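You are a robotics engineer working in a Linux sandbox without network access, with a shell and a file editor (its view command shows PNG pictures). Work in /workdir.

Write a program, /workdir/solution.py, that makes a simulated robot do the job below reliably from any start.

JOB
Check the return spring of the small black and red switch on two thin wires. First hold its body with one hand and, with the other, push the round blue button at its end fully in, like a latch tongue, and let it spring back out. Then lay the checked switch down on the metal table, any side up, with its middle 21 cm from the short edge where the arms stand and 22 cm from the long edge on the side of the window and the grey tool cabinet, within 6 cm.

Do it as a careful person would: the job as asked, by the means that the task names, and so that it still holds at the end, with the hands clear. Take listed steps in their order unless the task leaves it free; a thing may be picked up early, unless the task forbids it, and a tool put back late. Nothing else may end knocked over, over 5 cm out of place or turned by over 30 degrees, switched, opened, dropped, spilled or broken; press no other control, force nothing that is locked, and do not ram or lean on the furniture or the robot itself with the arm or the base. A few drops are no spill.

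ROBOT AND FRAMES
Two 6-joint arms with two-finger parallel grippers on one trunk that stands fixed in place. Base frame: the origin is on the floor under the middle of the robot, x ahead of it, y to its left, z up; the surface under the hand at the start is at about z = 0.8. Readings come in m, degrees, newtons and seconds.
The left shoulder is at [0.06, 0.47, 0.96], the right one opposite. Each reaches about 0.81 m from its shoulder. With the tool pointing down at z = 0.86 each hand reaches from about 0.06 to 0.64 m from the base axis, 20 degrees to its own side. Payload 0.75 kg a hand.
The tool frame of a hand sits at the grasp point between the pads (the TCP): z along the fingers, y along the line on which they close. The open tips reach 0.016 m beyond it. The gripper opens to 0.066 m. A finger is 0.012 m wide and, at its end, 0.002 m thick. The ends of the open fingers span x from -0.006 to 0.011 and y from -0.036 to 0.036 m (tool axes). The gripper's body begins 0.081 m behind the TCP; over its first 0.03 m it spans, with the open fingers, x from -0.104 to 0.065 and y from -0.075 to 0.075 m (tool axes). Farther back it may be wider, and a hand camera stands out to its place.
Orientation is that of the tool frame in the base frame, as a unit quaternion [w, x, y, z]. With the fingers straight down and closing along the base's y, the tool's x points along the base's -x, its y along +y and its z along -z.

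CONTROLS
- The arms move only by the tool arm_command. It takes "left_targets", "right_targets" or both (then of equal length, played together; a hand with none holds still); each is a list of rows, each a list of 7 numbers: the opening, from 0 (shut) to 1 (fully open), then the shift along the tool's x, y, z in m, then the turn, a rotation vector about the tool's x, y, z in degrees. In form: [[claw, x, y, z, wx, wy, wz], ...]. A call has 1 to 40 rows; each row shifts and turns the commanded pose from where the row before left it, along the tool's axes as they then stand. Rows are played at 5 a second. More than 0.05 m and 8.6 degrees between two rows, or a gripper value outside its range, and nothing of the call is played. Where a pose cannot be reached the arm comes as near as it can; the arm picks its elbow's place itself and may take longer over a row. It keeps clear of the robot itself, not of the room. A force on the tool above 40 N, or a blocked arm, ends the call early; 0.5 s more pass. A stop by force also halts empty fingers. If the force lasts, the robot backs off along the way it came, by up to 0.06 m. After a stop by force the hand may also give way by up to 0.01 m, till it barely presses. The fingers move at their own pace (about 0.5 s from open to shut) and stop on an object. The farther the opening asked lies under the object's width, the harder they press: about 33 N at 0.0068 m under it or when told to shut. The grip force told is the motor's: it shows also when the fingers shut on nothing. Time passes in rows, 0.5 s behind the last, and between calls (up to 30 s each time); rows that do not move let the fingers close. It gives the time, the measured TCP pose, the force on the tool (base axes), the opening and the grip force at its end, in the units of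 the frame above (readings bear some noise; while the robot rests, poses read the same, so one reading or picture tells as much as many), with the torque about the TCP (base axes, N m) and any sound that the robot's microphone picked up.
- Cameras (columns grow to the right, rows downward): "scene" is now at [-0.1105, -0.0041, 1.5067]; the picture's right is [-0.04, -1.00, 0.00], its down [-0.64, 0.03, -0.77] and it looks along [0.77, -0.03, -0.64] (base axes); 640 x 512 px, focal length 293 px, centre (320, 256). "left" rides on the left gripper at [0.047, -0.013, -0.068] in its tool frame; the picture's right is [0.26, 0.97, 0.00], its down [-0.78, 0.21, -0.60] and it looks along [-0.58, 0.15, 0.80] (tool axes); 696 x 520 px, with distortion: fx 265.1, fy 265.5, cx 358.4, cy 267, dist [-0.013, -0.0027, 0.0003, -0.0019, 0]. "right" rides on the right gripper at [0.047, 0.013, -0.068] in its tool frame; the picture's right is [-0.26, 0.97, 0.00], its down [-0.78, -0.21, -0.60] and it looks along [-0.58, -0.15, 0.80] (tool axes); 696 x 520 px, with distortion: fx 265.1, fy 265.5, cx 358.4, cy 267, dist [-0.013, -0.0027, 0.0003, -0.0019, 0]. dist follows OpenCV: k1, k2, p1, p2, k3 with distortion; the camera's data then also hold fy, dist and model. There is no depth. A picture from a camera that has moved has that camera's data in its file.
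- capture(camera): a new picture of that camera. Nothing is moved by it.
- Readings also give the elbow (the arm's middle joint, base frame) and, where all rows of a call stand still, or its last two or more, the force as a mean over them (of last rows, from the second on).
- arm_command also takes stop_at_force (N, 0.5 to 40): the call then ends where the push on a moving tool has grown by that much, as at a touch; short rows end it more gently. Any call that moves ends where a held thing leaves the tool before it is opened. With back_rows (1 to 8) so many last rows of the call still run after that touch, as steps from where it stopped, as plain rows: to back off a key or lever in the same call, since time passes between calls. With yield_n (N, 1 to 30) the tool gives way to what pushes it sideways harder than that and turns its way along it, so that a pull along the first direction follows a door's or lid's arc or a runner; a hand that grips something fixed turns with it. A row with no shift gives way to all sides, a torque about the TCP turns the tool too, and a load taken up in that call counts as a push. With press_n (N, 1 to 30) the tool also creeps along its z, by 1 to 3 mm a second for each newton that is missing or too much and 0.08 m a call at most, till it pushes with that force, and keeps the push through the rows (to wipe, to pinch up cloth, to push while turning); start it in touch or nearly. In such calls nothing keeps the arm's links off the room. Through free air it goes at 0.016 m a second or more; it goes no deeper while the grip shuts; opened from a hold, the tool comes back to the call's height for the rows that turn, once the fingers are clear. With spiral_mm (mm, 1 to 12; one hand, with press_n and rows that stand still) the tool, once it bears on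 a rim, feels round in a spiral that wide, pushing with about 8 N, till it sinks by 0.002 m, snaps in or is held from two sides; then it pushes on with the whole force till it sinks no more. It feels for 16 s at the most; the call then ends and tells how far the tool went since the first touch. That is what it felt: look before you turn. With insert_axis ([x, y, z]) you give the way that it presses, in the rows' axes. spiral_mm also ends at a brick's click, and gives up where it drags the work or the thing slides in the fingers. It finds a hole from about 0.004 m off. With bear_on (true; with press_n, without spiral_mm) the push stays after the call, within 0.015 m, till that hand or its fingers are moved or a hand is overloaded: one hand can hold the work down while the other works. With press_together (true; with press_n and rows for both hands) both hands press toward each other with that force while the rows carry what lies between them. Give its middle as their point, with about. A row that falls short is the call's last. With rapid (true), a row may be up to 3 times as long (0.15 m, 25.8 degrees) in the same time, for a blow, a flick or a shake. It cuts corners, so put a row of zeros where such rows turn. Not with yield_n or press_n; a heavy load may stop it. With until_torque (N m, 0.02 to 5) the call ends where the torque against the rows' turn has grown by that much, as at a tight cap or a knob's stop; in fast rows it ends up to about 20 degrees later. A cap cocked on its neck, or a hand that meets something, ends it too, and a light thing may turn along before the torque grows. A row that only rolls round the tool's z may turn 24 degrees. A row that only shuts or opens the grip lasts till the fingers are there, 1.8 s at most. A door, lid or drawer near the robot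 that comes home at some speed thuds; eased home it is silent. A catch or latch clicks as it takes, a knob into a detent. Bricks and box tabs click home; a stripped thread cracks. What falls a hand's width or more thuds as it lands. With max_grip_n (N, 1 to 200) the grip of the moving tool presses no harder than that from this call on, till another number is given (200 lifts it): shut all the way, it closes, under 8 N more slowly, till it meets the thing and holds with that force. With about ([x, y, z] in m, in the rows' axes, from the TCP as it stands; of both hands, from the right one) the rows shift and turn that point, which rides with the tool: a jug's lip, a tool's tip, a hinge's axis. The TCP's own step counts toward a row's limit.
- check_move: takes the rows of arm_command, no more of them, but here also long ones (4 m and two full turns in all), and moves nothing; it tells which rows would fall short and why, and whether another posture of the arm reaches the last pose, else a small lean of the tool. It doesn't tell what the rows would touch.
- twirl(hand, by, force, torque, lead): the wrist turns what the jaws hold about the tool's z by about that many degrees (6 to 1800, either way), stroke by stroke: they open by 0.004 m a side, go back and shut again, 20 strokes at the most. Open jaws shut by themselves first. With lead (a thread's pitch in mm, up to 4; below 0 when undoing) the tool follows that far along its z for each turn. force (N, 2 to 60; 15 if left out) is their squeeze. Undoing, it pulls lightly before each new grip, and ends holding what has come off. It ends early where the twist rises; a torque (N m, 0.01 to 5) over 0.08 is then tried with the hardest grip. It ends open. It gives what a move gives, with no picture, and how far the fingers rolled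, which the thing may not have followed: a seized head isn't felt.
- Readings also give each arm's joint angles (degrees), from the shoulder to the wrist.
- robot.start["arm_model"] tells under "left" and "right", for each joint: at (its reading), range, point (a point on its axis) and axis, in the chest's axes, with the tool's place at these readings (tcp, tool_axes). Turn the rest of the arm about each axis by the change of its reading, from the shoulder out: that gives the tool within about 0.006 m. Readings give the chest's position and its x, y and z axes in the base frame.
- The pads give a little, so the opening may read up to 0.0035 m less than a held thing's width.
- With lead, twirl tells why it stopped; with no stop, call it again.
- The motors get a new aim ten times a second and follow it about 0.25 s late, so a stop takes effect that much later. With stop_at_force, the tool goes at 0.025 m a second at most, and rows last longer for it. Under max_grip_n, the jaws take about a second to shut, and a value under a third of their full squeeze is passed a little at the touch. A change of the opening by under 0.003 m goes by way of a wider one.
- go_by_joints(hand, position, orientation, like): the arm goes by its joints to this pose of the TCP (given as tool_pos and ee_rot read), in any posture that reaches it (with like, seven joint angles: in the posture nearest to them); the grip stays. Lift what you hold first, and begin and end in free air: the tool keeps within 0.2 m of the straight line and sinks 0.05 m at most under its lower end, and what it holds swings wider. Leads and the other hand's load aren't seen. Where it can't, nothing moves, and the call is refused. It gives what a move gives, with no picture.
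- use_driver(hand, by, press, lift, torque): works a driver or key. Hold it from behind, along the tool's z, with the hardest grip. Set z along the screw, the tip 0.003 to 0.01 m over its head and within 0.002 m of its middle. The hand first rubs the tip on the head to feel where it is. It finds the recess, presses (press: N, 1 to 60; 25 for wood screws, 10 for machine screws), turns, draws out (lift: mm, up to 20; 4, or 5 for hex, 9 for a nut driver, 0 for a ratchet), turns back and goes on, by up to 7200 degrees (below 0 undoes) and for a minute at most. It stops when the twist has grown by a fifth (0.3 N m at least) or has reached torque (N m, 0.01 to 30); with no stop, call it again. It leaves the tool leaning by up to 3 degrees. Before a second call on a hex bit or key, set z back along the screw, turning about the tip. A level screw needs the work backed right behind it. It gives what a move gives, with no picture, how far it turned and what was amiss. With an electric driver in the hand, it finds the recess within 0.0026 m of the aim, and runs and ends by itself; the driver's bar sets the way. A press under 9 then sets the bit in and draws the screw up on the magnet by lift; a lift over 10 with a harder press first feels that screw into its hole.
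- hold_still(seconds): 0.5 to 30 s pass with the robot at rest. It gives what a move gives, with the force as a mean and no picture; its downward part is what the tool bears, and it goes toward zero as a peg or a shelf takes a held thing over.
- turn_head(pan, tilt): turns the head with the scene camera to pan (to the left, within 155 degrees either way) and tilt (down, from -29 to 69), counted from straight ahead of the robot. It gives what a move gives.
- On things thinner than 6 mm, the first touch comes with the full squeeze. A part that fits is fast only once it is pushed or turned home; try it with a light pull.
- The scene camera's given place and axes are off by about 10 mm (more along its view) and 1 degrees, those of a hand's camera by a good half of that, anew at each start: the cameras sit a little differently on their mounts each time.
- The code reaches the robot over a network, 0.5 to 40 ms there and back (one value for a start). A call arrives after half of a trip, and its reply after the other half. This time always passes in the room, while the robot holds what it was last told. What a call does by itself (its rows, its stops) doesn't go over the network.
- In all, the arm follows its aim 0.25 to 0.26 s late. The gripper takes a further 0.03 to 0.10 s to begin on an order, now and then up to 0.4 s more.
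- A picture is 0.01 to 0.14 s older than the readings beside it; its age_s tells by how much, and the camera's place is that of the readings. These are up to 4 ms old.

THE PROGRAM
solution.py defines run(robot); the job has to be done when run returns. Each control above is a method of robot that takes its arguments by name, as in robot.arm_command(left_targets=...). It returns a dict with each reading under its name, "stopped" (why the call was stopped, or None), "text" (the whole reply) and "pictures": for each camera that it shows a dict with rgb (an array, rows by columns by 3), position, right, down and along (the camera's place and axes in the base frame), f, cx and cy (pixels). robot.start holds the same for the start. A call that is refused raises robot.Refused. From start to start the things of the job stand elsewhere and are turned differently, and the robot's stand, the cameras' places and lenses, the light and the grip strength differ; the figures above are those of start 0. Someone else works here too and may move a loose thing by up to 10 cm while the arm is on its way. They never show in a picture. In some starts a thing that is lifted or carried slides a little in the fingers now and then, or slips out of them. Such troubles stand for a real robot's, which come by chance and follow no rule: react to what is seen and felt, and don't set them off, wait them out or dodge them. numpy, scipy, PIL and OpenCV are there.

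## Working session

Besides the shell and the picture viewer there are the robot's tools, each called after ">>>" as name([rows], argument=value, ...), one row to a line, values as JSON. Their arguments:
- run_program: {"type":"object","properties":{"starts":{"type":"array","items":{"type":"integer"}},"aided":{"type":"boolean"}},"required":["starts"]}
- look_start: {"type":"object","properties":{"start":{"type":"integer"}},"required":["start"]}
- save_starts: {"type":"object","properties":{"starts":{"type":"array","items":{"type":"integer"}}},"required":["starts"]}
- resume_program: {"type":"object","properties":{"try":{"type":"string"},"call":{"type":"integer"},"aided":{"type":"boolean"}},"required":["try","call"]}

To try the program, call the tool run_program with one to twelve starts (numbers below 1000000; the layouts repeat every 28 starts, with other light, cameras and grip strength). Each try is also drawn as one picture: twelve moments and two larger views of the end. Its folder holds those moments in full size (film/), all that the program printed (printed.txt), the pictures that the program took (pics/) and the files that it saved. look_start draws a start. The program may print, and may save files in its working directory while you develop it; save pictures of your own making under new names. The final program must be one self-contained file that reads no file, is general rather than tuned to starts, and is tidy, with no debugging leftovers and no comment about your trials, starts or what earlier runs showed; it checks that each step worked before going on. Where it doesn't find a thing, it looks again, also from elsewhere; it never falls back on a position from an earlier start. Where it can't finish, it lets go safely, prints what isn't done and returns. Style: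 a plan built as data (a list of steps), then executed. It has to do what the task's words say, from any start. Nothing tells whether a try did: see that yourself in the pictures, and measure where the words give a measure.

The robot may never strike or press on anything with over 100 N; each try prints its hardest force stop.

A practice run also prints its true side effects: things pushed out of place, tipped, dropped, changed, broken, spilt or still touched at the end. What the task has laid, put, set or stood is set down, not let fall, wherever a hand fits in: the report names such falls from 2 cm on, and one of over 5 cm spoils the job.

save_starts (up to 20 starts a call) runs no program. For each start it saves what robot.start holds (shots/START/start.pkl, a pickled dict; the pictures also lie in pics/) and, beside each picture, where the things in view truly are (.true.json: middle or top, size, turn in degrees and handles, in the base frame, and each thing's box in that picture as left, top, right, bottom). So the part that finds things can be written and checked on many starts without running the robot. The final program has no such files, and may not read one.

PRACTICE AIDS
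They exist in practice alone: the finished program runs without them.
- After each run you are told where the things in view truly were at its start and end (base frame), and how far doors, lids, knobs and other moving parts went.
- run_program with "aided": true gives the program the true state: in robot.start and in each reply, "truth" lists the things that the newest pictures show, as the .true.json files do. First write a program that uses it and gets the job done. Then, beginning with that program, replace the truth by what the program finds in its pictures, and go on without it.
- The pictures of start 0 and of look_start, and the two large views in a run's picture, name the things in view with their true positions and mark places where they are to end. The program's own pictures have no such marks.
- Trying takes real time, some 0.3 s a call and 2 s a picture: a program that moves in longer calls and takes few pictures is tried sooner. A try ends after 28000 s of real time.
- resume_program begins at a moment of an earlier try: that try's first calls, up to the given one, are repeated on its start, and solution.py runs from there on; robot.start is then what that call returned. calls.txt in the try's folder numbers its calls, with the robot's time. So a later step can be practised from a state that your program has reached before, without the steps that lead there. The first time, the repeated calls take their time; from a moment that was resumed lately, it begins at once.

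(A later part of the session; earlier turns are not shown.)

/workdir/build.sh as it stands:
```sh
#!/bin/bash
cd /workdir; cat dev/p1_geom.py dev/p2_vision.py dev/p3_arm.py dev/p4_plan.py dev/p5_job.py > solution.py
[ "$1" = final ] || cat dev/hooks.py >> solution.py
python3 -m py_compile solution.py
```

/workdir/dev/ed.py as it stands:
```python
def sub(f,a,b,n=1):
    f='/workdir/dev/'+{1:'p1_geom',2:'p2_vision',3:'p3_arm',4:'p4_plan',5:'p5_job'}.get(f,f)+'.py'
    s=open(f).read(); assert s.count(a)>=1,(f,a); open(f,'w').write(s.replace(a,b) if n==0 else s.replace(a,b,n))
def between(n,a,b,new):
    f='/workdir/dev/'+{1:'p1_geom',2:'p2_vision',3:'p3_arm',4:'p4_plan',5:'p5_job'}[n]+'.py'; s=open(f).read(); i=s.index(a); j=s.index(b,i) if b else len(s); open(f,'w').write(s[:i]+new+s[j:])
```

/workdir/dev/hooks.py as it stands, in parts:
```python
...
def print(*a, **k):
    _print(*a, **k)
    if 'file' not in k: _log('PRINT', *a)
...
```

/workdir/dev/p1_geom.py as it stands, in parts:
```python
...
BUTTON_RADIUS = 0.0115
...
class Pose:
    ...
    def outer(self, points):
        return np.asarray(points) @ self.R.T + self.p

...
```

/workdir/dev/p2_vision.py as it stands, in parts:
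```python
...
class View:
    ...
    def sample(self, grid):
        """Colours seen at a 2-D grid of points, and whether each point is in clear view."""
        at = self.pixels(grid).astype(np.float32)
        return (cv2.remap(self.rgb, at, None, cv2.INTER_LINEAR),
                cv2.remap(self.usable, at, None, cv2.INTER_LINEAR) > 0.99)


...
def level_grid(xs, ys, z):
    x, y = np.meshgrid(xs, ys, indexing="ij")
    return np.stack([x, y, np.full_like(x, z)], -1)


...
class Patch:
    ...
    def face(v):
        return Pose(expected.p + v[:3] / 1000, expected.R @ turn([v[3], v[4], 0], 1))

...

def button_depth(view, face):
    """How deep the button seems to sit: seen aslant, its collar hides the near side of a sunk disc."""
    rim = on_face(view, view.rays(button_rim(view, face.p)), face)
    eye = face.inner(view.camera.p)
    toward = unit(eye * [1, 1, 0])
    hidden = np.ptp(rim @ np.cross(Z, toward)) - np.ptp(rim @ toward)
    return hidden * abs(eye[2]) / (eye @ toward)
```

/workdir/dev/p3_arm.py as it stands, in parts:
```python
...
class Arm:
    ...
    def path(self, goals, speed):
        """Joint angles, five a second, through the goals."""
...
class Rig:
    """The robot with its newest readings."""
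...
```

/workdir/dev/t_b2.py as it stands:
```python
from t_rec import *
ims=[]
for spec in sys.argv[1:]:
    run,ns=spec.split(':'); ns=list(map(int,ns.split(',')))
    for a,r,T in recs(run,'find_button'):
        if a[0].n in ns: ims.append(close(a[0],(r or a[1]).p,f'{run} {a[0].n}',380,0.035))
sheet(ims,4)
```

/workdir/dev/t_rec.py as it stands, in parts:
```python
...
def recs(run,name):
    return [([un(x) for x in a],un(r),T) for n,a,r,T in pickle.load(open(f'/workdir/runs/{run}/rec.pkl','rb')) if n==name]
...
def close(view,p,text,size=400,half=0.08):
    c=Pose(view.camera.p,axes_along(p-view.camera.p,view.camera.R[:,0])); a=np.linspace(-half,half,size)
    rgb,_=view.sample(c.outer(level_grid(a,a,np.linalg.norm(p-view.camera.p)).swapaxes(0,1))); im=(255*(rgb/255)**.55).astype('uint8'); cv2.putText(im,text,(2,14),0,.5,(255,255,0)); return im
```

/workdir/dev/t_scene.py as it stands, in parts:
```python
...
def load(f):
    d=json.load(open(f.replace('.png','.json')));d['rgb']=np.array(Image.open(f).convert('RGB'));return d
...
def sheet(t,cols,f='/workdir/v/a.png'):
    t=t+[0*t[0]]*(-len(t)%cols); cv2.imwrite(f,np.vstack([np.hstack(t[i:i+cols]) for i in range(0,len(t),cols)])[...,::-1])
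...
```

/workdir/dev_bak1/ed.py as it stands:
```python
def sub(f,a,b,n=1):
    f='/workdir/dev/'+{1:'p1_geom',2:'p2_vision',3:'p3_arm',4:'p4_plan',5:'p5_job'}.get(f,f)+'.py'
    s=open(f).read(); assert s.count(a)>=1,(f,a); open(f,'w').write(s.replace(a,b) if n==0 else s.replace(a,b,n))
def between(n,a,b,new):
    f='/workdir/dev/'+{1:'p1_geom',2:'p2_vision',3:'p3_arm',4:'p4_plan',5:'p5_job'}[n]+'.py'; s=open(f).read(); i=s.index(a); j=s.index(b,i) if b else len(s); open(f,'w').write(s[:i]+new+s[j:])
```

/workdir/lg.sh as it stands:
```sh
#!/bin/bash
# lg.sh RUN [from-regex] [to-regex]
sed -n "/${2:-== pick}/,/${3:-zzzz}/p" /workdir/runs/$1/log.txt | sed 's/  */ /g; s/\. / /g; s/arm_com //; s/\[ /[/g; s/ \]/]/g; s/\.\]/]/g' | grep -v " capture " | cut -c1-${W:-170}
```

```bash
cd /workdir && ./st.sh 016_start115; ./st.sh 016_start143; ./st.sh 016_start171; ./st.sh 016_start199
```

```text
--- 016_start115
1.18(z+0) 
  fetch 11054L170 left f0 l-36 r-5 s10 c0.8/1.4 b -2/1.8>-30/0.4 1.56(z-4) 1.48(z-3) 1.38(z-2) H(-4,-1,1)l-2 1.37(z+0) 
  check 11054L170 left f0 l10 r0 s-0 c0.0/6.4 b -29/0.3>123/0.8>-16/1.8 1.57(z-5) 
  check 11054L170 left f0 l10 r0 s-0 c0.0/6.3 b -24/0.4>123/0.8>-16/1.8 1.52(z-3) 
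  check 11044L170 left f0 l10 r0 s-0 c0.0/6.4 b -24/0.3>127/0.8>-16/1.9 1.55(z-4) 
  check 11044L170 left f0 l10 r0 s-0 c0.0/6.5 b -37/0.4>127/0.8>-16/1.9 1.07(z-3) 0.69(z-1) H(-3,-2,-2)l5 d0.1 d0.3 PUSH <click@75> d0.1 d0.1 d0.1 BNONE BNONE BNONE TROUBLE H(2,-1,-0)l4 1.11(z+0) 
  check 21044L169 left f0 l10 r0 s-0 c0.0/6.6 b 82/0.3>127/0.8>-16/2.0 1.62(z-4) 1.42(z-3) H(2,-2,-4)l3 d0.2 d0.4 PUSH STOP@126:r d0.8 d0.5 TROUBLE H(2,-1,-0)l4 1.16(z+0) 
  check 21044L169 left f0 l10 r5 s-0 c0.1/6.8 b 28/0.1>127/0.8>-16/2.0 1.48(z-4) 
  check 21043L169 left f0 l10 r10 s0 c0.5/7.3 b 43/0.1>127/0.7>-16/2.1 1.52(z-4) 1.45(z-4) 
  check 21043L169 left f1 l-5 r10 s-0 c0.6/8.0 b 43/0.1>127/0.7>14/2.2 1.52(z-4) 1.32(z-4) 0.72(z-4) 0.75(z-3) 
  check 21043L169 left f1 l-10 r0 s-0 c1.3/9.2 b 50/0.1>127/0.7>14/2.2 TROUBLE 1.22(z+0) 
  check 21043L169 left f1 l-10 r-10 s-0 c1.6/10.6 b 92/0.2>136/2.0>14/2.2 1.29(z-3) 1.08(z-3) 1.25(z-3) STOP@176:l 1.36(z-3) 
  check 21043L169 left f0 l20 r-10 s-0 c2.0/9.7 b 88/0.2>124/2.3>-31/2.4 1.47(z-1) 1.47(z-0) 1.36(z+0) STOP@196:l STOP@197:l H(4,-5,-2)TAUT75 STOP@199:l STOP@200:l H(-0,-1,1)TAUT43 STOP@202:l H(0,1,-2)TAUT15 TROUBLE STOP@205:l H(-0,2,-1)TAUT62 STOP@207:l H(0,-2,1)TAUT37 STOP@209:l H(0,-0,1)TAUT12 H(0,0,-1) 1.08(z+0) 
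  check 10071L142 left f0 l30 r-10 s0 c1.0/15.2 b 117/2.4>123/3.8>-46/6.4 1.03(z+4) 1.01(z+8) 1.34(z+10) TROUBLE 1.07(z+0) 
  check 20152L154 left f0 l30 r-10 s0 c1.2/12.9 b 112/1.4>123/1.9>-46/5.3 0.93(z+0) 1.18(z+7) 1.35(z+4) TROUBLE 1.03(z+0) 
  check 40132L161 left f0 l30 r-10 s0 c1.3/11.5 b 120/0.9>123/1.0>-46/4.2 1.22(z+3) 1.38(z+4) 1.37(z+3) TROUBLE 1.04(z+0) 
  check 40132L163 left f1 l30 r-10 s-0 c0.8/10.3 b 117/0.7>-204/1.6>-46/3.7 1.40(z+1) 1.38(z+3) 1.31(z+3) STOP@276:l STOP@277:l H(-3,6,-13)TAUT48 STOP@279:l H(0,-0,-1)TAUT25 STOP@281:l H(-0,0,1)TAUT1 TROUBLE STOP@284:l H(0,-0,-1)TAUT67 STOP@286:l H(-0,0,0)TAUT43 STOP@288:l H(0,0,1)TAUT19 H(0,0,0) 1.00(z+0) 
  check 00037L126 left f1 l-10 r-5 s-0 c0.8/17.2 b 91/1.2>123/4.4>14/8.8 1.42(z+2) 1.52(z+4) 1.43(z+5) STOP@307:l STOP@308:l H(-2,-5,20)TAUT26 STOP@310:l H(-0,-0,1)TAUT-1 STOP@312:l H(0,-0,-0)TAUTnan TROUBLE STOP@315:l H(0,-0,0)TAUT32 STOP@317:l H(-0,-1,2)TAUT8 STOP@319:l H(0,0,-0)TAUT-1 H(0,-0,-1) 1.17(z+0) 
  check 00064L126 left f1 l-10 r0 s-0 c0.5/18.7 b 108/1.8>123/5.2>14/9.7 1.43(z+6) 1.44(z+7) 1.48(z+4) H(-1,0,15)TAUT-5 H(1,-2,-4)l-4 d0.1 d0.0 PUSH <click@352> <click,@355> d1.0 STOP@360:l STOP@361:l H(-1,0,0)TAUT48 STOP@363:l STOP@364:l H(-0,-0,0)TAUT19 STOP@366:l STOP@367:l H(-0,1,-1)TAUT4 STOP@370:l STOP@371:l H(-1,-0,1)TAUT18 STOP@373:l H(-0,-0,0)TAUT4 H(-0,-1,1)l6 1.14(z+0) TROUBLE Fmax 39
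--- 016_start143
1.18(z+0) 
  fetch 11054L169 left f0 l-36 r-5 s10 c0.8/1.5 b -4/1.7>-30/0.4 1.60(z-4) 1.53(z-4) 1.48(z-2) H(-3,-3,6)l1 1.30(z+0) 
  check 11054L169 left f0 l10 r0 s-0 c0.0/6.1 b -7/0.3>127/0.9>-17/1.8 1.56(z-6) 
  check 11054L169 left f0 l10 r0 s-0 c0.0/6.0 b -5/0.2>127/0.9>-17/1.9 1.53(z-4) 1.54(z-4) 
  check 11054L169 left f0 l10 r0 s-0 c0.0/6.0 b -37/0.5>127/0.9>-17/1.9 1.46(z-4) 1.06(z-3) 0.94(z-2) H(-1,-2,-0)l3 d0.1 d0.1 PUSH d0.2 d0.2 d0.2 TROUBLE H(-0,-0,1)l0 1.16(z+0) 
  check 11044L169 left f0 l10 r0 s-0 c0.0/6.1 b 104/0.5>127/0.8>-17/2.0 1.59(z-4) 1.32(z-2) H(-0,-2,-2)l2 d0.4 d0.1 PUSH d-0.9 d-1.2 d-0.5 BNONE BNONE BNONE TROUBLE H(0,1,-1)l-1 1.19(z+0) 
  check 11044L169 left f0 l10 r0 s-0 c0.0/6.3 b 67/0.4>127/0.8>-17/2.0 1.62(z-3) 1.39(z-3) H(-0,-1,-2)l-1 d0.5 d0.2 PUSH STOP@209:r d0.8 d-0.1 TROUBLE H(0,-0,-0)l-18 1.34(z+0) 
  check 21044L169 left f0 l10 r10 s0 c0.7/7.0 b 15/0.2>127/0.8>-17/2.0 1.51(z-4) 1.28(z-3) STOP@234:LEFT TROUBLE 1.34(z+0) 
  check 21043L169 left f1 l-5 r5 s-0 c0.3/7.1 b 111/0.1>127/0.8>13/2.1 1.57(z-4) 
  check 21043L169 left f1 l-5 r0 s-0 c0.3/7.4 b 125/0.2>127/0.7>13/2.2 1.53(z-2) 1.56(z-2) STOP@251:l H(-0,0,-2)TAUT39 STOP@253:l H(-3,-3,4)TAUT14 STOP@255:l H(-2,3,-2)TAUT-1 TROUBLE STOP@258:l H(-1,-2,1)TAUT10 STOP@260:l H(0,-1,-2)l-2 1.24(z+0) 
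  check 10081L135 left f1 l-10 r-10 s-0 c1.1/18.1 b 92/1.1>123/5.0>-2/7.0 0.59(z-4) 
  check 10081L136 left f1 l-5 r-10 s-0 c1.1/18.0 b 118/1.4>123/4.8>-2/6.9 0.73(z-4) 1.07(z-4) 1.30(z-5) 
  check 10071L141 left f1 l20 r-10 s-0 c2.6/17.8 b 133/1.9>123/4.0>-2/6.2 1.35(z-3) 1.27(z-2) STOP@285:l STOP@286:l H(-2,1,-4)TAUT38 STOP@288:l STOP@289:l H(0,-1,-1)TAUT-5 STOP@291:l STOP@292:l H(0,1,-3)TAUTnan TROUBLE STOP@295:l STOP@296:l H(0,1,2)TAUT41 STOP@298:l H(0,0,1)TAUT18 H(0,-0,-0) 1.05(z+0) 
  check 00090L127 left f0 l10 r5 s-0 c0.4/17.4 b 45/0.6>123/6.4>-32/7.5 1.32(z+3) 1.47(z+2) 1.50(z+2) H(0,-4,3)l0 STOP@321:l H(0,1,0)TAUT11 STOP@323:l H(-0,-1,-0)l1 d0.1 d0.1 PUSH <click@336> <click,@339> d-1.0 STOP@344:l H(-1,-0,6)TAUT59 STOP@346:l H(0,-3,4)TAUT30 STOP@348:l H(-0,2,-5)TAUT6 STOP@351:l STOP@352:l H(0,0,1)TAUT22 H(-1,1,-0)l11 1.21(z+0) TROUBLE 1.19(z+0) 
  place 00090L127 left f0 l8 r5 s0 c0.1/10.8 b 28/0.4>-17/7.5 1.40(z+4) 1.51(z+2) 1.48(z+3) STOP@379:l STOP@380:l H(1,-2,-6)TAUT54 STOP@382:l STOP@383:l H(-1,1,5)TAUT25 STOP@385:l H(0,-1,2)TAUT2 STOP@388:l STOP@389:l H(-1,0,0)TAUT13 H(0,-0,-1)l7 0.92(z+0) TROUBLE 0.94(z+0) 
  place 00090L126 left f0 l8 r0 s-0 c0.0/13.6 b -3/0.1>-47/8.5 1.65(z+3) 1.52(z+3) 1.23(z+4) STOP@415:l STOP@416:l H(2,0,-12)TAUT48 H(1,-1,-2)l5 1.28(z+0) TROUBLE 1.27(z+0) 
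  place 00090L126 left f0 l-0 r0 s-0 c0.0/14.0 b -45/0.3>13/10.8 1.60(z-4) 1.62(z-6) 1.50(z-2) H(3,-1,-2)l5 H(-0,0,1)l1 H(0,-0,-1)l2 H(-1,4,-14)TAUT3 H(0,-2,-1)l2 1.22(z+0) Fmax 41
--- 016_start171
1.07(z+0) 
  fetch 21043L167 left f0 l-36 r-5 s-0 c0.7/1.6 b -9/1.3>-45/0.6 1.57(z-2) 1.52(z-1) H(-1,-1,0)l-3 1.09(z+0) 
  check 21043L167 left f0 l10 r0 s-0 c0.0/6.7 b -1/0.3>127/0.9>-17/2.1 1.45(z-4) 
  check 21043L167 left f0 l10 r0 s-0 c0.0/6.7 b -24/0.8>127/0.9>-17/2.1 1.50(z-2) 
  check 21043L167 left f0 l10 r0 s-0 c0.0/6.7 b -34/0.8>127/0.8>-17/2.2 1.19(z-2) 1.11(z-2) 1.13(z-1) 0.88(z-1) 
  check 21043L167 left f0 l20 r5 s-0 c0.4/7.2 b -39/0.7>127/0.8>-17/2.2 1.11(z-2) 
  check 21043L167 left f0 l20 r10 s-0 c2.7/9.6 b -34/0.6>127/0.8>-17/2.2 TROUBLE 1.01(z+0) 
  fetch 31043L167 left f0 l-36 r10 s-10 c1.3/2.6 b -18/0.3>-45/0.6 1.56(z-3) 
  check 31043L167 left f1 l-10 r10 s-0 c1.8/9.5 b 16/0.1>127/0.8>13/2.4 1.49(z-4) 
  fetch 31043L167 left f1 l-20 r5 s-10 c0.5/1.7 b 19/0.1>-45/0.6 1.40(z-4) 1.29(z-1) 1.36(z-4) 1.29(z-1) H(-2,-1,-1)l6 1.29(z+0) 
  check 31043L167 left f0 l10 r-5 s0 c0.1/7.7 b -38/0.2>127/0.8>-32/2.4 1.57(z-3) 1.62(z-2) 1.59(z-2) 1.54(z-2) 1.61(z-2) 1.46(z-1) 1.45(z-2) 
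  check 31043L167 left f0 l10 r0 s-0 c0.0/7.2 b -13/0.2>127/0.8>-32/2.4 TROUBLE 0.98(z+0) 
  check 31043L167 left f0 l15 r5 s-0 c0.2/7.4 b 2/0.1>127/0.8>-32/2.4 1.10(z-1) 
  check 31043L167 left f1 l-5 r10 s-0 c1.2/9.0 b 4/0.1>127/0.8>13/2.5 1.42(z-4) 
  fetch 31043L167 left f0 l-32 r5 s-10 c0.6/2.1 b -20/0.1>-45/0.6 1.50(z-2) 
  fetch 31043L167 left f1 l-20 r5 s-10 c0.6/1.7 b 19/0.1>-45/0.6 1.51(z-4) 1.71(z-2) H(-1,-1,-3)l-0 1.32(z+0) 
  check 31032L167 left f1 l20 r0 s-0 c0.1/9.3 b 333/0.4>127/0.7>-2/2.5 1.53(z-4) 1.60(z-4) 1.62(z-3) 1.66(z-4) 1.63(z-2) 1.63(z-3) 
  check 31043L167 left f1 l30 r10 s-0 c1.9/12.3 b -5/0.4>123/0.7>13/2.6 TROUBLE 1.01(z+0) 
  check 31033L167 left f0 l10 r5 s-0 c0.1/14.6 b 377/0.1>487/0.7>358/2.5 1.40(z-2) 1.47(z-1) 1.44(z-1) 
  check 31033L167 left f1 l-5 r10 s-0 c1.2/15.7 b 372/0.1>487/0.7>373/2.6 1.51(z-3) 
  check 31033L167 left f1 l-10 r10 s-0 c2.4/15.3 b 363/0.1>124/2.5>373/2.6 1.59(z-4) 
  fetch 31033L167 left f0 l-20 r5 s-0 c0.4/2.2 b 362/0.1>-30/0.6 1.45(z-1) 1.53(z-1) TROUBLE 1.29(z+0) 
  fetch 31033L166 left f0 l-32 r0 s10 c0.6/2.4 b 344/0.1>-45/0.6 1.59(z-1) 
  fetch 31033L166 left f1 l-24 r0 s-0 c0.3/4.1 b 349/0.1>90/1.3 0.98(z-3) 1.47(z-1) H(-12,-24,120)TAUT11 STOP@187:LEFT TROUBLE 1.01(z+0) 
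  check 10071L157 left f0 l10 r0 s-0 c0.0/7.5 b 74/0.7>127/1.8>-32/2.6 1.09(z+1) 0.88(z+1) 1.24(z+2) H(-2,2,1)l2 H(1,-3,6)l-1 d-4.9 d0.0 PUSH <click@220> d-0.1 H(0,2,-2)l2 H(0,-0,1)l1 H(0,-0,2)l9 1.17(z+0) TROUBLE 1.14(z+0) 
  place 10081L161 left f0 l-0 r0 s-0 c0.0/3.8 b -44/0.3>-77/3.6 1.55(z-4) 1.52(z-1) 1.50(z-0) H(-0,-0,3)l-1 H(-0,0,0)l1 H(0,-1,-0)l2 H(-0,1,-0)l8 1.02(z+0) Fmax 40
--- 016_start199
1.10(z+0) 
  fetch 11044L167 left f0 l-36 r-5 s10 c0.7/1.5 b -4/1.4>-30/0.5 1.54(z-3) 1.44(z-1) H(-4,-2,1)l-1 1.21(z+0) 
  check 11044L167 left f0 l10 r0 s-0 c0.0/6.5 b -7/0.3>127/0.9>-17/2.1 1.59(z-3) 
  check 11044L167 left f0 l10 r0 s-0 c0.0/6.3 b 4/0.4>127/0.9>-17/2.1 1.57(z-4) 1.57(z-3) 
  check 11044L167 left f0 l10 r0 s-0 c0.0/6.4 b -22/0.5>127/0.9>-17/2.1 1.38(z-2) 1.30(z-3) 1.00(z-2) 0.93(z-2) 
  check 21044L167 left f0 l10 r5 s-0 c0.2/6.6 b -19/0.4>127/0.9>-17/2.1 TROUBLE 1.10(z+0) 
  fetch 21043L167 left f0 l-4 r20 s-0 c2.1/3.1 b -30/0.5>-15/0.5 1.31(z-2) 1.29(z-2) 1.15(z-1) STOP@65:LEFT TROUBLE 1.18(z+0) 
  fetch 21043L167 left f0 l-32 r5 s-0 c0.5/1.8 b -7/0.1>-30/0.5 1.55(z-4) 1.48(z-4) 1.26(z-2) H(-4,-2,2)l-4 1.32(z+0) 
  check 21043L167 left f0 l10 r0 s-0 c0.0/7.0 b -14/0.6>127/0.9>-17/2.2 1.59(z-4) 
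  check 21043L167 left f0 l10 r0 s-0 c0.0/6.8 b -13/0.7>127/0.9>-17/2.2 1.56(z-3) 1.58(z-3) 1.52(z-3) 1.56(z-3) 
  check 21043L167 left f0 l10 r0 s-0 c0.0/6.6 b -4/0.5>127/0.9>-17/2.2 1.27(z-3) TROUBLE 1.09(z+0) 
  check 21043L167 left f0 l10 r0 s-0 c0.0/6.7 b -11/0.3>127/0.9>-17/2.2 1.42(z-4) 
  check 21043L167 left f0 l10 r0 s-0 c0.0/6.7 b -15/0.3>127/0.9>-17/2.2 1.34(z-4) 0.94(z-3) 
  check 21043L167 left f0 l20 r0 s-0 c0.1/6.9 b -23/0.3>127/0.9>-17/2.2 1.31(z-3) 1.36(z-2) H(1,-1,-2)l3 d0.2 d-0.1 PUSH <click@132> d-0.2 H(1,-2,5)l1 H(-1,0,-1)l-0 H(1,-1,1)l7 1.15(z+0) Fmax 38
```

View /workdir/v/a.png

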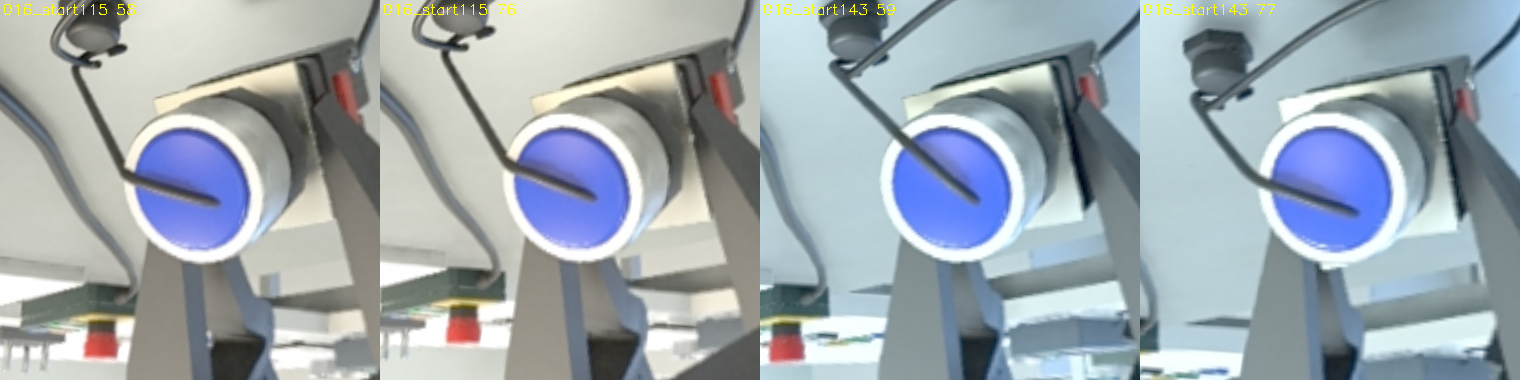

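```bash
cd /workdir && cp -r dev dev_bak3 && cd dev && python3 - <<'E'
from ed import *
sub(2,'''def button_depth(view, face):''','''def clearest_spot(view, face):
    """The way from the button's middle to where the fingertips have most room, should a wire lie across it."""
    across = np.linspace(-0.013, 0.013, 53)
    grid = level_grid(across, across, 0)
    blue, _ = view.sample(face.outer(grid))
    blue, radii = blue[..., 2], np.linalg.norm(grid, axis=2)
    wire = (blue < 0.5 * np.median(blue[radii < BUTTON_RADIUS])) & (radii < 0.6 * BUTTON_RADIUS)
    room = ndimage.distance_transform_edt((radii < BUTTON_RADIUS) & ~wire)
    return face.R @ grid.reshape(-1, 3)[room.argmax()]


def button_depth(view, face):''')
E
cd .. && ./build.sh && cd dev && cat > t_spot.py <<'E'
from t_rec import *
import glob,os
ims=[];n=0
for d in sorted(glob.glob('/workdir/runs/01[3-6]_*')):
    run=os.path.basename(d)
    if not os.path.exists(d+'/rec.pkl'): continue
    for a,r,T in recs(run,'find_button'):
        if r is None or a[2]!=5: continue
        s=clearest_spot(a[0],r); n+=1
        if np.linalg.norm(s)>1e-6:
            print(run,a[0].n,np.round(1000*s@r.R,1))
            im=close(a[0],r.p+s,f'{run} {a[0].n}',250,0.025); cv2.circle(im,(125,125),4,(0,255,0),-1); ims.append(im)
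print(n); sheet(ims,5)
E
python3 t_spot.py; cat t_scene.py | head -20
```

```text
016_start115 58 [ 4.   4.5 -0. ]
016_start115 79 [-5.  -3.5  0. ]
016_start115 115 [3.  5.5 0. ]
016_start143 59 [-3.  -4.5  0. ]
016_start143 83 [ 3.5  3.5 -0. ]
016_start143 134 [ 3.5  3.5 -0. ]
016_start143 198 [ 4.  3. -0.]
49
exec(open('/workdir/dev/p1_geom.py').read()+open('/workdir/dev/p2_vision.py').read())
import pickle,json,time,glob
from PIL import Image
np.set_printoptions(precision=1,suppress=True)
def load(f):
    d=json.load(open(f.replace('.png','.json')));d['rgb']=np.array(Image.open(f).convert('RGB'));return d
def truth(s,name):
    for c in ('scene','left','right'):
        for t in json.load(open(f'/workdir/shots/{s}/pics/000_{c}.true.json'))['things']:
            if t['name']==name: return t
def overlay(view,pose,text,size=240,half=0.06):
    p=Patch(view,pose.p,0.0005); a=np.arange(-p.half,p.half+1)*p.grain
    rgb,_=view.sample(p.camera.outer(level_grid(a,a,p.range).swapaxes(0,1))); im=(255*(rgb/255)**.7).astype('uint8'); l=p.draw(pose)
    e=(l!=np.roll(l,1,0))|(l!=np.roll(l,1,1)); im[e]=(0,255,0); k=p.half-int(half/p.grain); im=cv2.resize(im[k:-k,k:-k],(size,size))
    cv2.putText(im,text,(2,12),0,.4,(255,255,0)); return im
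def sheet(t,cols,f='/workdir/v/a.png'):
    t=t+[0*t[0]]*(-len(t)%cols); cv2.imwrite(f,np.vstack([np.hstack(t[i:i+cols]) for i in range(0,len(t),cols)])[...,::-1])
if __name__=='__main__':
    tiles=[];mounts={};tables={}
    for s in range(18):
```

View /workdir/v/a.png

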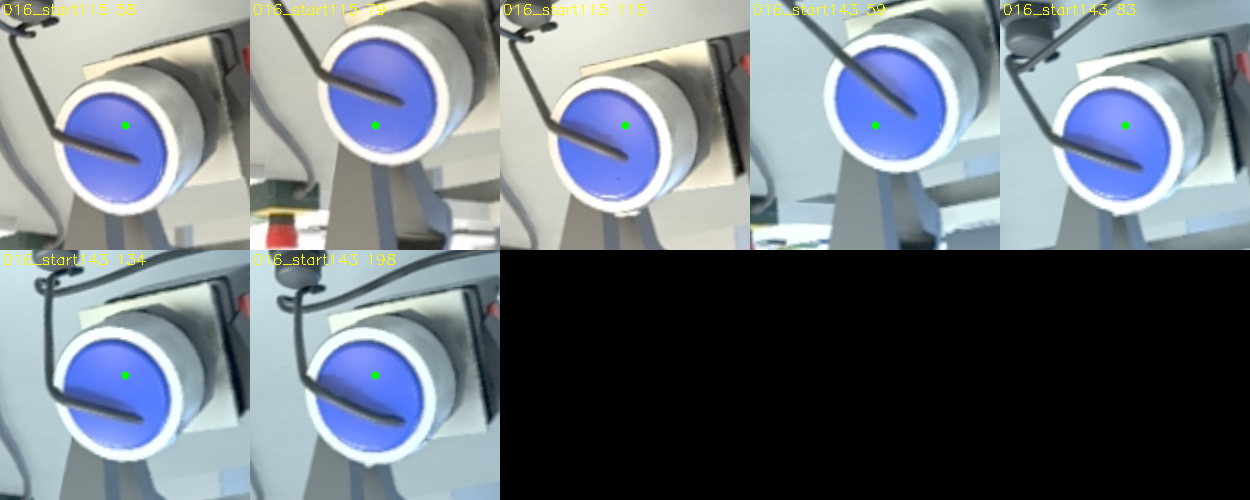

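```bash
cd /workdir && grep -n "find_button None" -B2 runs/016_start115/log.txt runs/016_start143/log.txt | grep capture | cut -c1-90
```

```text
runs/016_start115/log.txt-163- 84  capture right T[534, 162, 847] -110 29 B0.0001
runs/016_start115/log.txt-167- 86  capture right T[534, 162, 848] -110 29
runs/016_start115/log.txt-171- 88  capture right T[534, 162, 848] -110 28
runs/016_start143/log.txt-332-166  capture right T[529, 146, 839] -107 33 B-0.0
runs/016_start143/log.txt-336-168  capture right T[529, 146, 839] -107 33
runs/016_start143/log.txt-340-170  capture right T[529, 146, 839] -107 33
```

```bash
cd /workdir/dev && python3 t_b2.py 016_start115:81,82,84,86,88 016_start143:163,164,166,168,170; cd ..; sed -n '150,172p' runs/016_start115/log.txt | cut -c1-200
```

```text
      err [ 1.  -2.9 -1.5] 0.3 lead [-0.  -0.1 -2.  -1.5  0.   2. ]
 79  capture right T[533, 162, 846] -110 29 B0.0002
    # find_button [530.2 125.1 859.4] moved [-1.9  0.2 -0.7] turned [-0.1 -0.6 -0. ] true [-5.6 11.2 -1.5] [-0.6 -1.8] (0.1s)
    # button_depth 0.1 (0.0s)
== aim
 80 105.6 arm_com right n7 [517.2  89.7 887.7] F[-19. -16.   6.] o0.0 T[533, 162, 847] -110 29 B0.0002
      err [-2.6 -3.5  4.4] 0.6 lead [-0.   1.6 -4.7 -3.1  1.2  3.4]
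 81 106.5 arm_com right n2 [515.6  90.3 880.2] F[-21. -18.   5.] o0.0 T[534, 162, 847] -110 29 B-0.0
      err [-4.2 -2.9 -3.1] 0.8 lead [ 0.1  1.3 -4.1 -3.   0.7  3.6]
 82 107.4 arm_com right n2 [518.1  89.5 880.3] F[-11. -11.   5.] o0.0 T[534, 162, 847] -110 29 B-0.0
      err [-1.7 -3.7 -3. ] 0.2 lead [ 0.3  1.4 -4.3 -3.6  0.5  3.9]
 83 108.4 arm_com right n2 [516.8  89.4 878.7] F[-20. -17.   5.] o0.0 T[534, 162, 847] -110 29 B0.0001
      err [-3.  -3.8 -4.6] 0.7 lead [ 0.3  1.4 -4.  -1.9  0.8  2.5]
 84  capture right T[534, 162, 847] -110 29 B0.0001
    # find_button None (0.0s)
 85 109.6 arm_com right n3 [505.8  71.7 873.3] F[20. 19. -8.] o0.0 T[534, 162, 848] -110 29 B0.0003
      err [ -7.1  -5.4 -13. ] 1.8 lead [-0.  -1.7 -2.3 -1.2  0.2  1.4]
 86  capture right T[534, 162, 848] -110 29
    # find_button None (0.0s)
 87 110.8 arm_com right n3 [499.5  56.8 875. ] F[19. 18. -8.] o0.0 T[534, 162, 848] -110 28
      err [-2.6 -2.7 -6.2] 0.4 lead [ 0.1 -1.7 -2.2 -2.   0.3  2.4]
 88  capture right T[534, 162, 848] -110 28
    # find_button None (0.0s)
```

View /workdir/v/a.png

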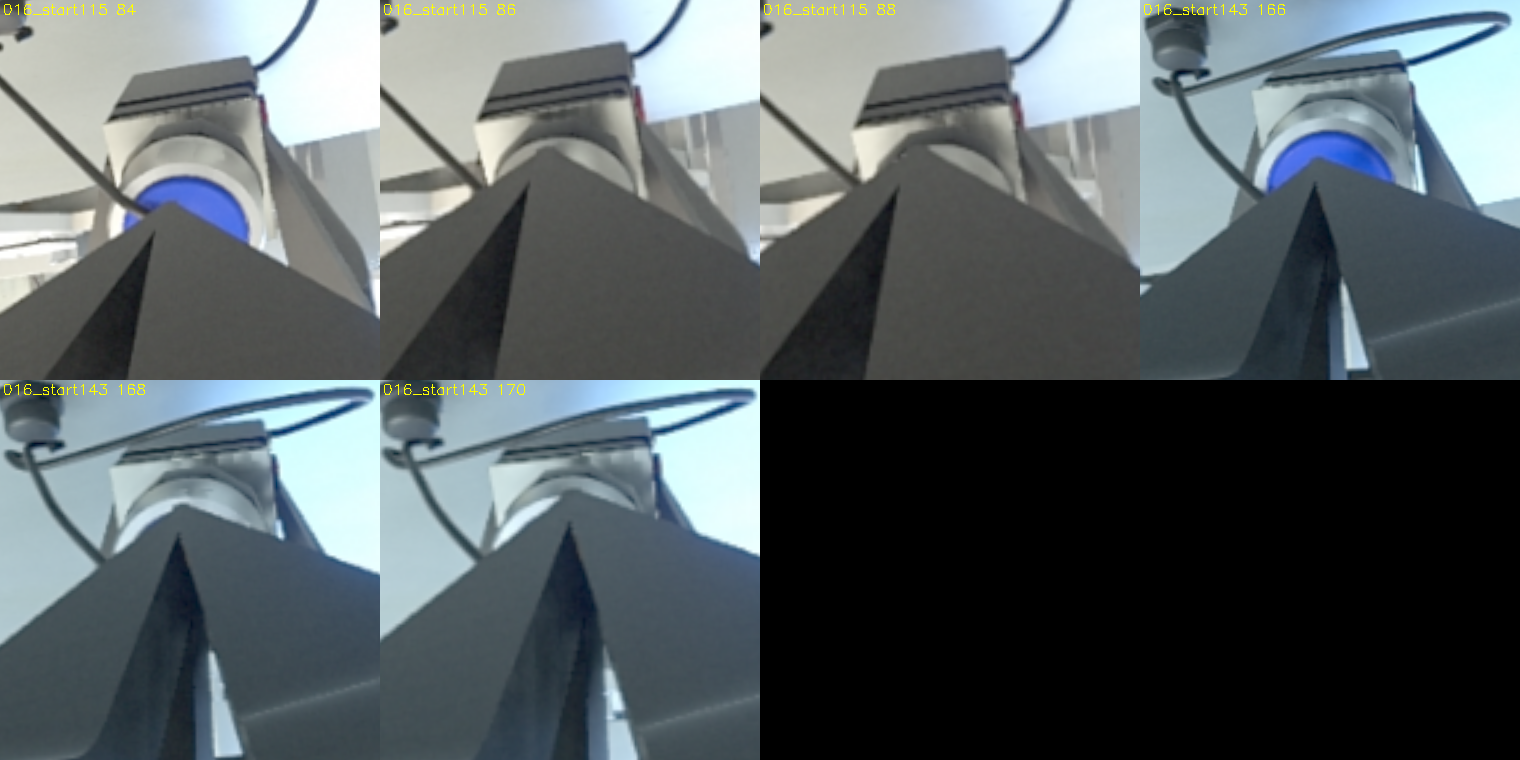

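```bash
cd /workdir && diff <(cat dev_bak3/p*.py) <(cat dev/p*.py); grep -n "def press" -A8 dev/p3_arm.py; ./lg.sh 016_start115 "== push_home" "== aim" | head -24; ls runs | tail -5
```

```text
568a569,579
> def clearest_spot(view, face):
>     """The way from the button's middle to where the fingertips have most room, should a wire lie across it."""
>     across = np.linspace(-0.013, 0.013, 53)
>     grid = level_grid(across, across, 0)
>     blue, _ = view.sample(face.outer(grid))
>     blue, radii = blue[..., 2], np.linalg.norm(grid, axis=2)
>     wire = (blue < 0.5 * np.median(blue[radii < BUTTON_RADIUS])) & (radii < 0.6 * BUTTON_RADIUS)
>     room = ndimage.distance_transform_edt((radii < BUTTON_RADIUS) & ~wire)
>     return face.R @ grid.reshape(-1, 3)[room.argmax()]
> 
> 
166:    def press(self, shift):
167-        """Move the aim slowly on by a shift, so that the tool presses on whatever holds it back."""
168-        start = self.tool(self.aim)
169-        count = int(np.linalg.norm(shift) / 0.004) + 1
170-        return self.play([self.joints(pose) for pose in self.between(start, start.shifted(shift), count)], rests=1)
171-
172-    def swing(self, goal):
173-        """Go by the joints through free air. This also tells exactly where the arm is aimed."""
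174-        quaternion = np.roll(Rotation.from_matrix(goal.R).as_quat(), 1)
== push_home
 64 88.6 right n4 [526.9 111.8 877.2] F[-24 -24 6] o0.0 | [532.2 160.8 854.4] F[19 -3 -10] o33.5 T[534, 163, 843] -110 31 B0.0002
 err [0.4 -1.7 3.2] 0.3 lead [0.3 0.2 -1.6 -0.6 0.1 0.9]
 65 89.7 right n3 [529.1 117 877.1] F[-28 -26 8] o0.0 | [534.4 165 854] F[20 1 -9] o33.5 T[536, 167, 843] -110 31 B0.0002
 66 90.8 right n3 [531.3 121.2 876] F[-26 -25 9] o0.0 | [536.4 169 853.4] F[19 3 -9] o33.5 T[538, 171, 843] -110 30 B-0.0
 67 92.0 right n3 [532.2 123.3 875.5] F[-24 -23 10] o0.0 | [537.4 170.9 853] F[18 3 -8] o33.5 T[539, 173, 842] -110 30 B-0.0
 68 92.7 right n3 [532.1 123.6 875.6] F[-24 -23 10] o0.0 | [537.2 171.1 853.1] F[3 7 -11] o33.3 T[539, 174, 842] -110 30 B-0.0
 69 93.8 right n3 [532 124.2 875.4] F[-22 -24 12] o0.0 | [537.2 171.8 853.3] F[4 8 -11] o33.3 T[539, 174, 842] -110 30 B0.0001
 70 94.9 right n3 [532.2 124.7 875.9] F[2 -3 10] o0.0 | [537.5 172.2 853.4] F[5 9 -11] o33.3 T[539, 175, 842] -110 30 B-0.0
 71 96.0 right n3 [532.3 125.3 875.3] F[7 0 10] o0.0 | [537.8 173.2 853.2] F[5 8 -11] o33.3 T[540, 176, 842] -110 30 B0.0
 72 97.2 right n3 [532.1 126.1 875] F[2 -3 13] o0.0 | [537.9 173.7 853] F[6 9 -12] o33.3 T[540, 176, 842] -110 30 B-0.0
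 73 98.3 right n3 [533.1 125.9 874.7] F[9 2 11] o0.0 | [538 174.2 853] F[4 9 -11] o33.3 T[540, 177, 842] -110 30 B-0.0
 74 99.4 right n3 [533.2 125.9 874] F[8 1 12] o0.0 | [538 174.6 852.8] F[5 10 -10] o33.3 T[540, 177, 842] -110 29 B-0.0
 75 102.3 right n12 [470.3 103.5 903.6] F[20 19 -8] o0.0 | [531.4 159.9 856.8] F[4 1 -8] o33.3 heard: click T[533, 162, 846] -110 29 B0.0001
 err [-2.1 -6.4 -12.6] 1.0 lead [0.3 -1.8 -2.3 -2.2 0.4 2.6]
 # find_button [530.2 124.7 857.4] moved [3.7 0.2 2.8] turned [-0 -0.2 -0] true [-7.4 11.3 -2.5] [-2.5 -1.2] (0.1s)
 # button_depth 0.1 (0.1s)
 # find_button [530.3 124.7 857.4] moved [0.1 -0.1 -0] turned [-0.5 -1.4 -0] true [-7.5 11.4 -2.2] [-1.2 -1.7] (0.0s)
 # button_depth 0.1 (0.0s)
 78 103.5 right n2 [473.3 105.5 909.3] F[6 7 1] o0.0 | [531.4 159.6 857.3] F[5 1 -9] o33.3 T[533, 162, 846] -110 29 B0.0002
 err [1 -2.9 -1.5] 0.3 lead [-0 -0.1 -2 -1.5 0 2]
 # find_button [530.2 125.1 859.4] moved [-1.9 0.2 -0.7] turned [-0.1 -0.6 -0] true [-5.6 11.2 -1.5] [-0.6 -1.8] (0.1s)
 # button_depth 0.1 (0.0s)
== aim
016_start180
016_start199
017_start143
018_start143
019_start143
```

```bash
cd /workdir/dev && head -12 t_plan.py; python3 - <<'E'
import pickle,numpy as np
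exec(open('p1_geom.py').read()+open('p2_vision.py').read()+open('p3_arm.py').read())
class R: start=pickle.load(open('/workdir/shots/3/start.pkl','rb'))
r=Rig(R); a=r.arms[1]; print(a.upper,a.fore,a.upper+a.fore,a.crank,a.limits.tolist())
E
grep -l "out of reach" ../runs/01[3-6]*/calls.txt ../runs/01[3-6]*/printed.txt 2>/dev/null; head -5 ../runs/016_start115/calls.txt
```

```text
exec(''.join(open(f'/workdir/dev/{n}.py').read() for n in ('p1_geom','p2_vision','p3_arm','p4_plan')))
import pickle,json,time,types,sys
sys.path.insert(0,'/workdir/dev'); from t_scene import truth
np.set_printoptions(precision=2,suppress=True,linewidth=200)
def desc(e,sw,P):
    if e is None: return 'NONE'
    W = P.wires; g = e.grasp
    def b(p): return f'{W.bearing(p, g.arm.spin(p @ g.hold) - g.arm.spin(sw @ g.grip)):.0f}/{W.strain(p):.1f}'
    g=e.grasp; flip=int(g.grip.R[1,1]<0); a=Rotation.from_matrix(g.grip.R@FINGERS_DOWN@turn(Z,180*flip)).as_euler('ZXY',degrees=True)
    ps=[p for p in (sw,e.check,e.rest) if p]
    o=''.join(str(min(9, int(10 * o + .5))) for o in W.odds.sum(1))+f" {g.arm.name} f{flip} l{-a[2]:.0f} r{a[1]:.0f} s{a[0]:.0f} c{g.cost:.1f}/{e.cost:.1f} j7 "+'>'.join(f'{g.arm.joints(p@g.grip)[5]:.0f}' for p in ps)+' b '+' > '.join(map(b,ps))
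    if e.check: o+=f" check {P.table.edge_distances(e.check.p)} y{e.check.yaw:.0f} p{np.degrees(np.arcsin(e.check.R[2,0])):.0f}"
0.30589746648182625 0.3000282320049231 0.6059256984867494 11.22482427203007 [[-175.0, 175.0], [-104.0, 70.0], [2.0, 178.0], [-175.0, 175.0], [-105.0, 126.0], [-175.0, 175.0]]
1 1.9 s go_by_joints
2 3.8 s go_by_joints
3 4.9 s turn_head
4 5.9 s hold_still
5 5.9 s capture
```

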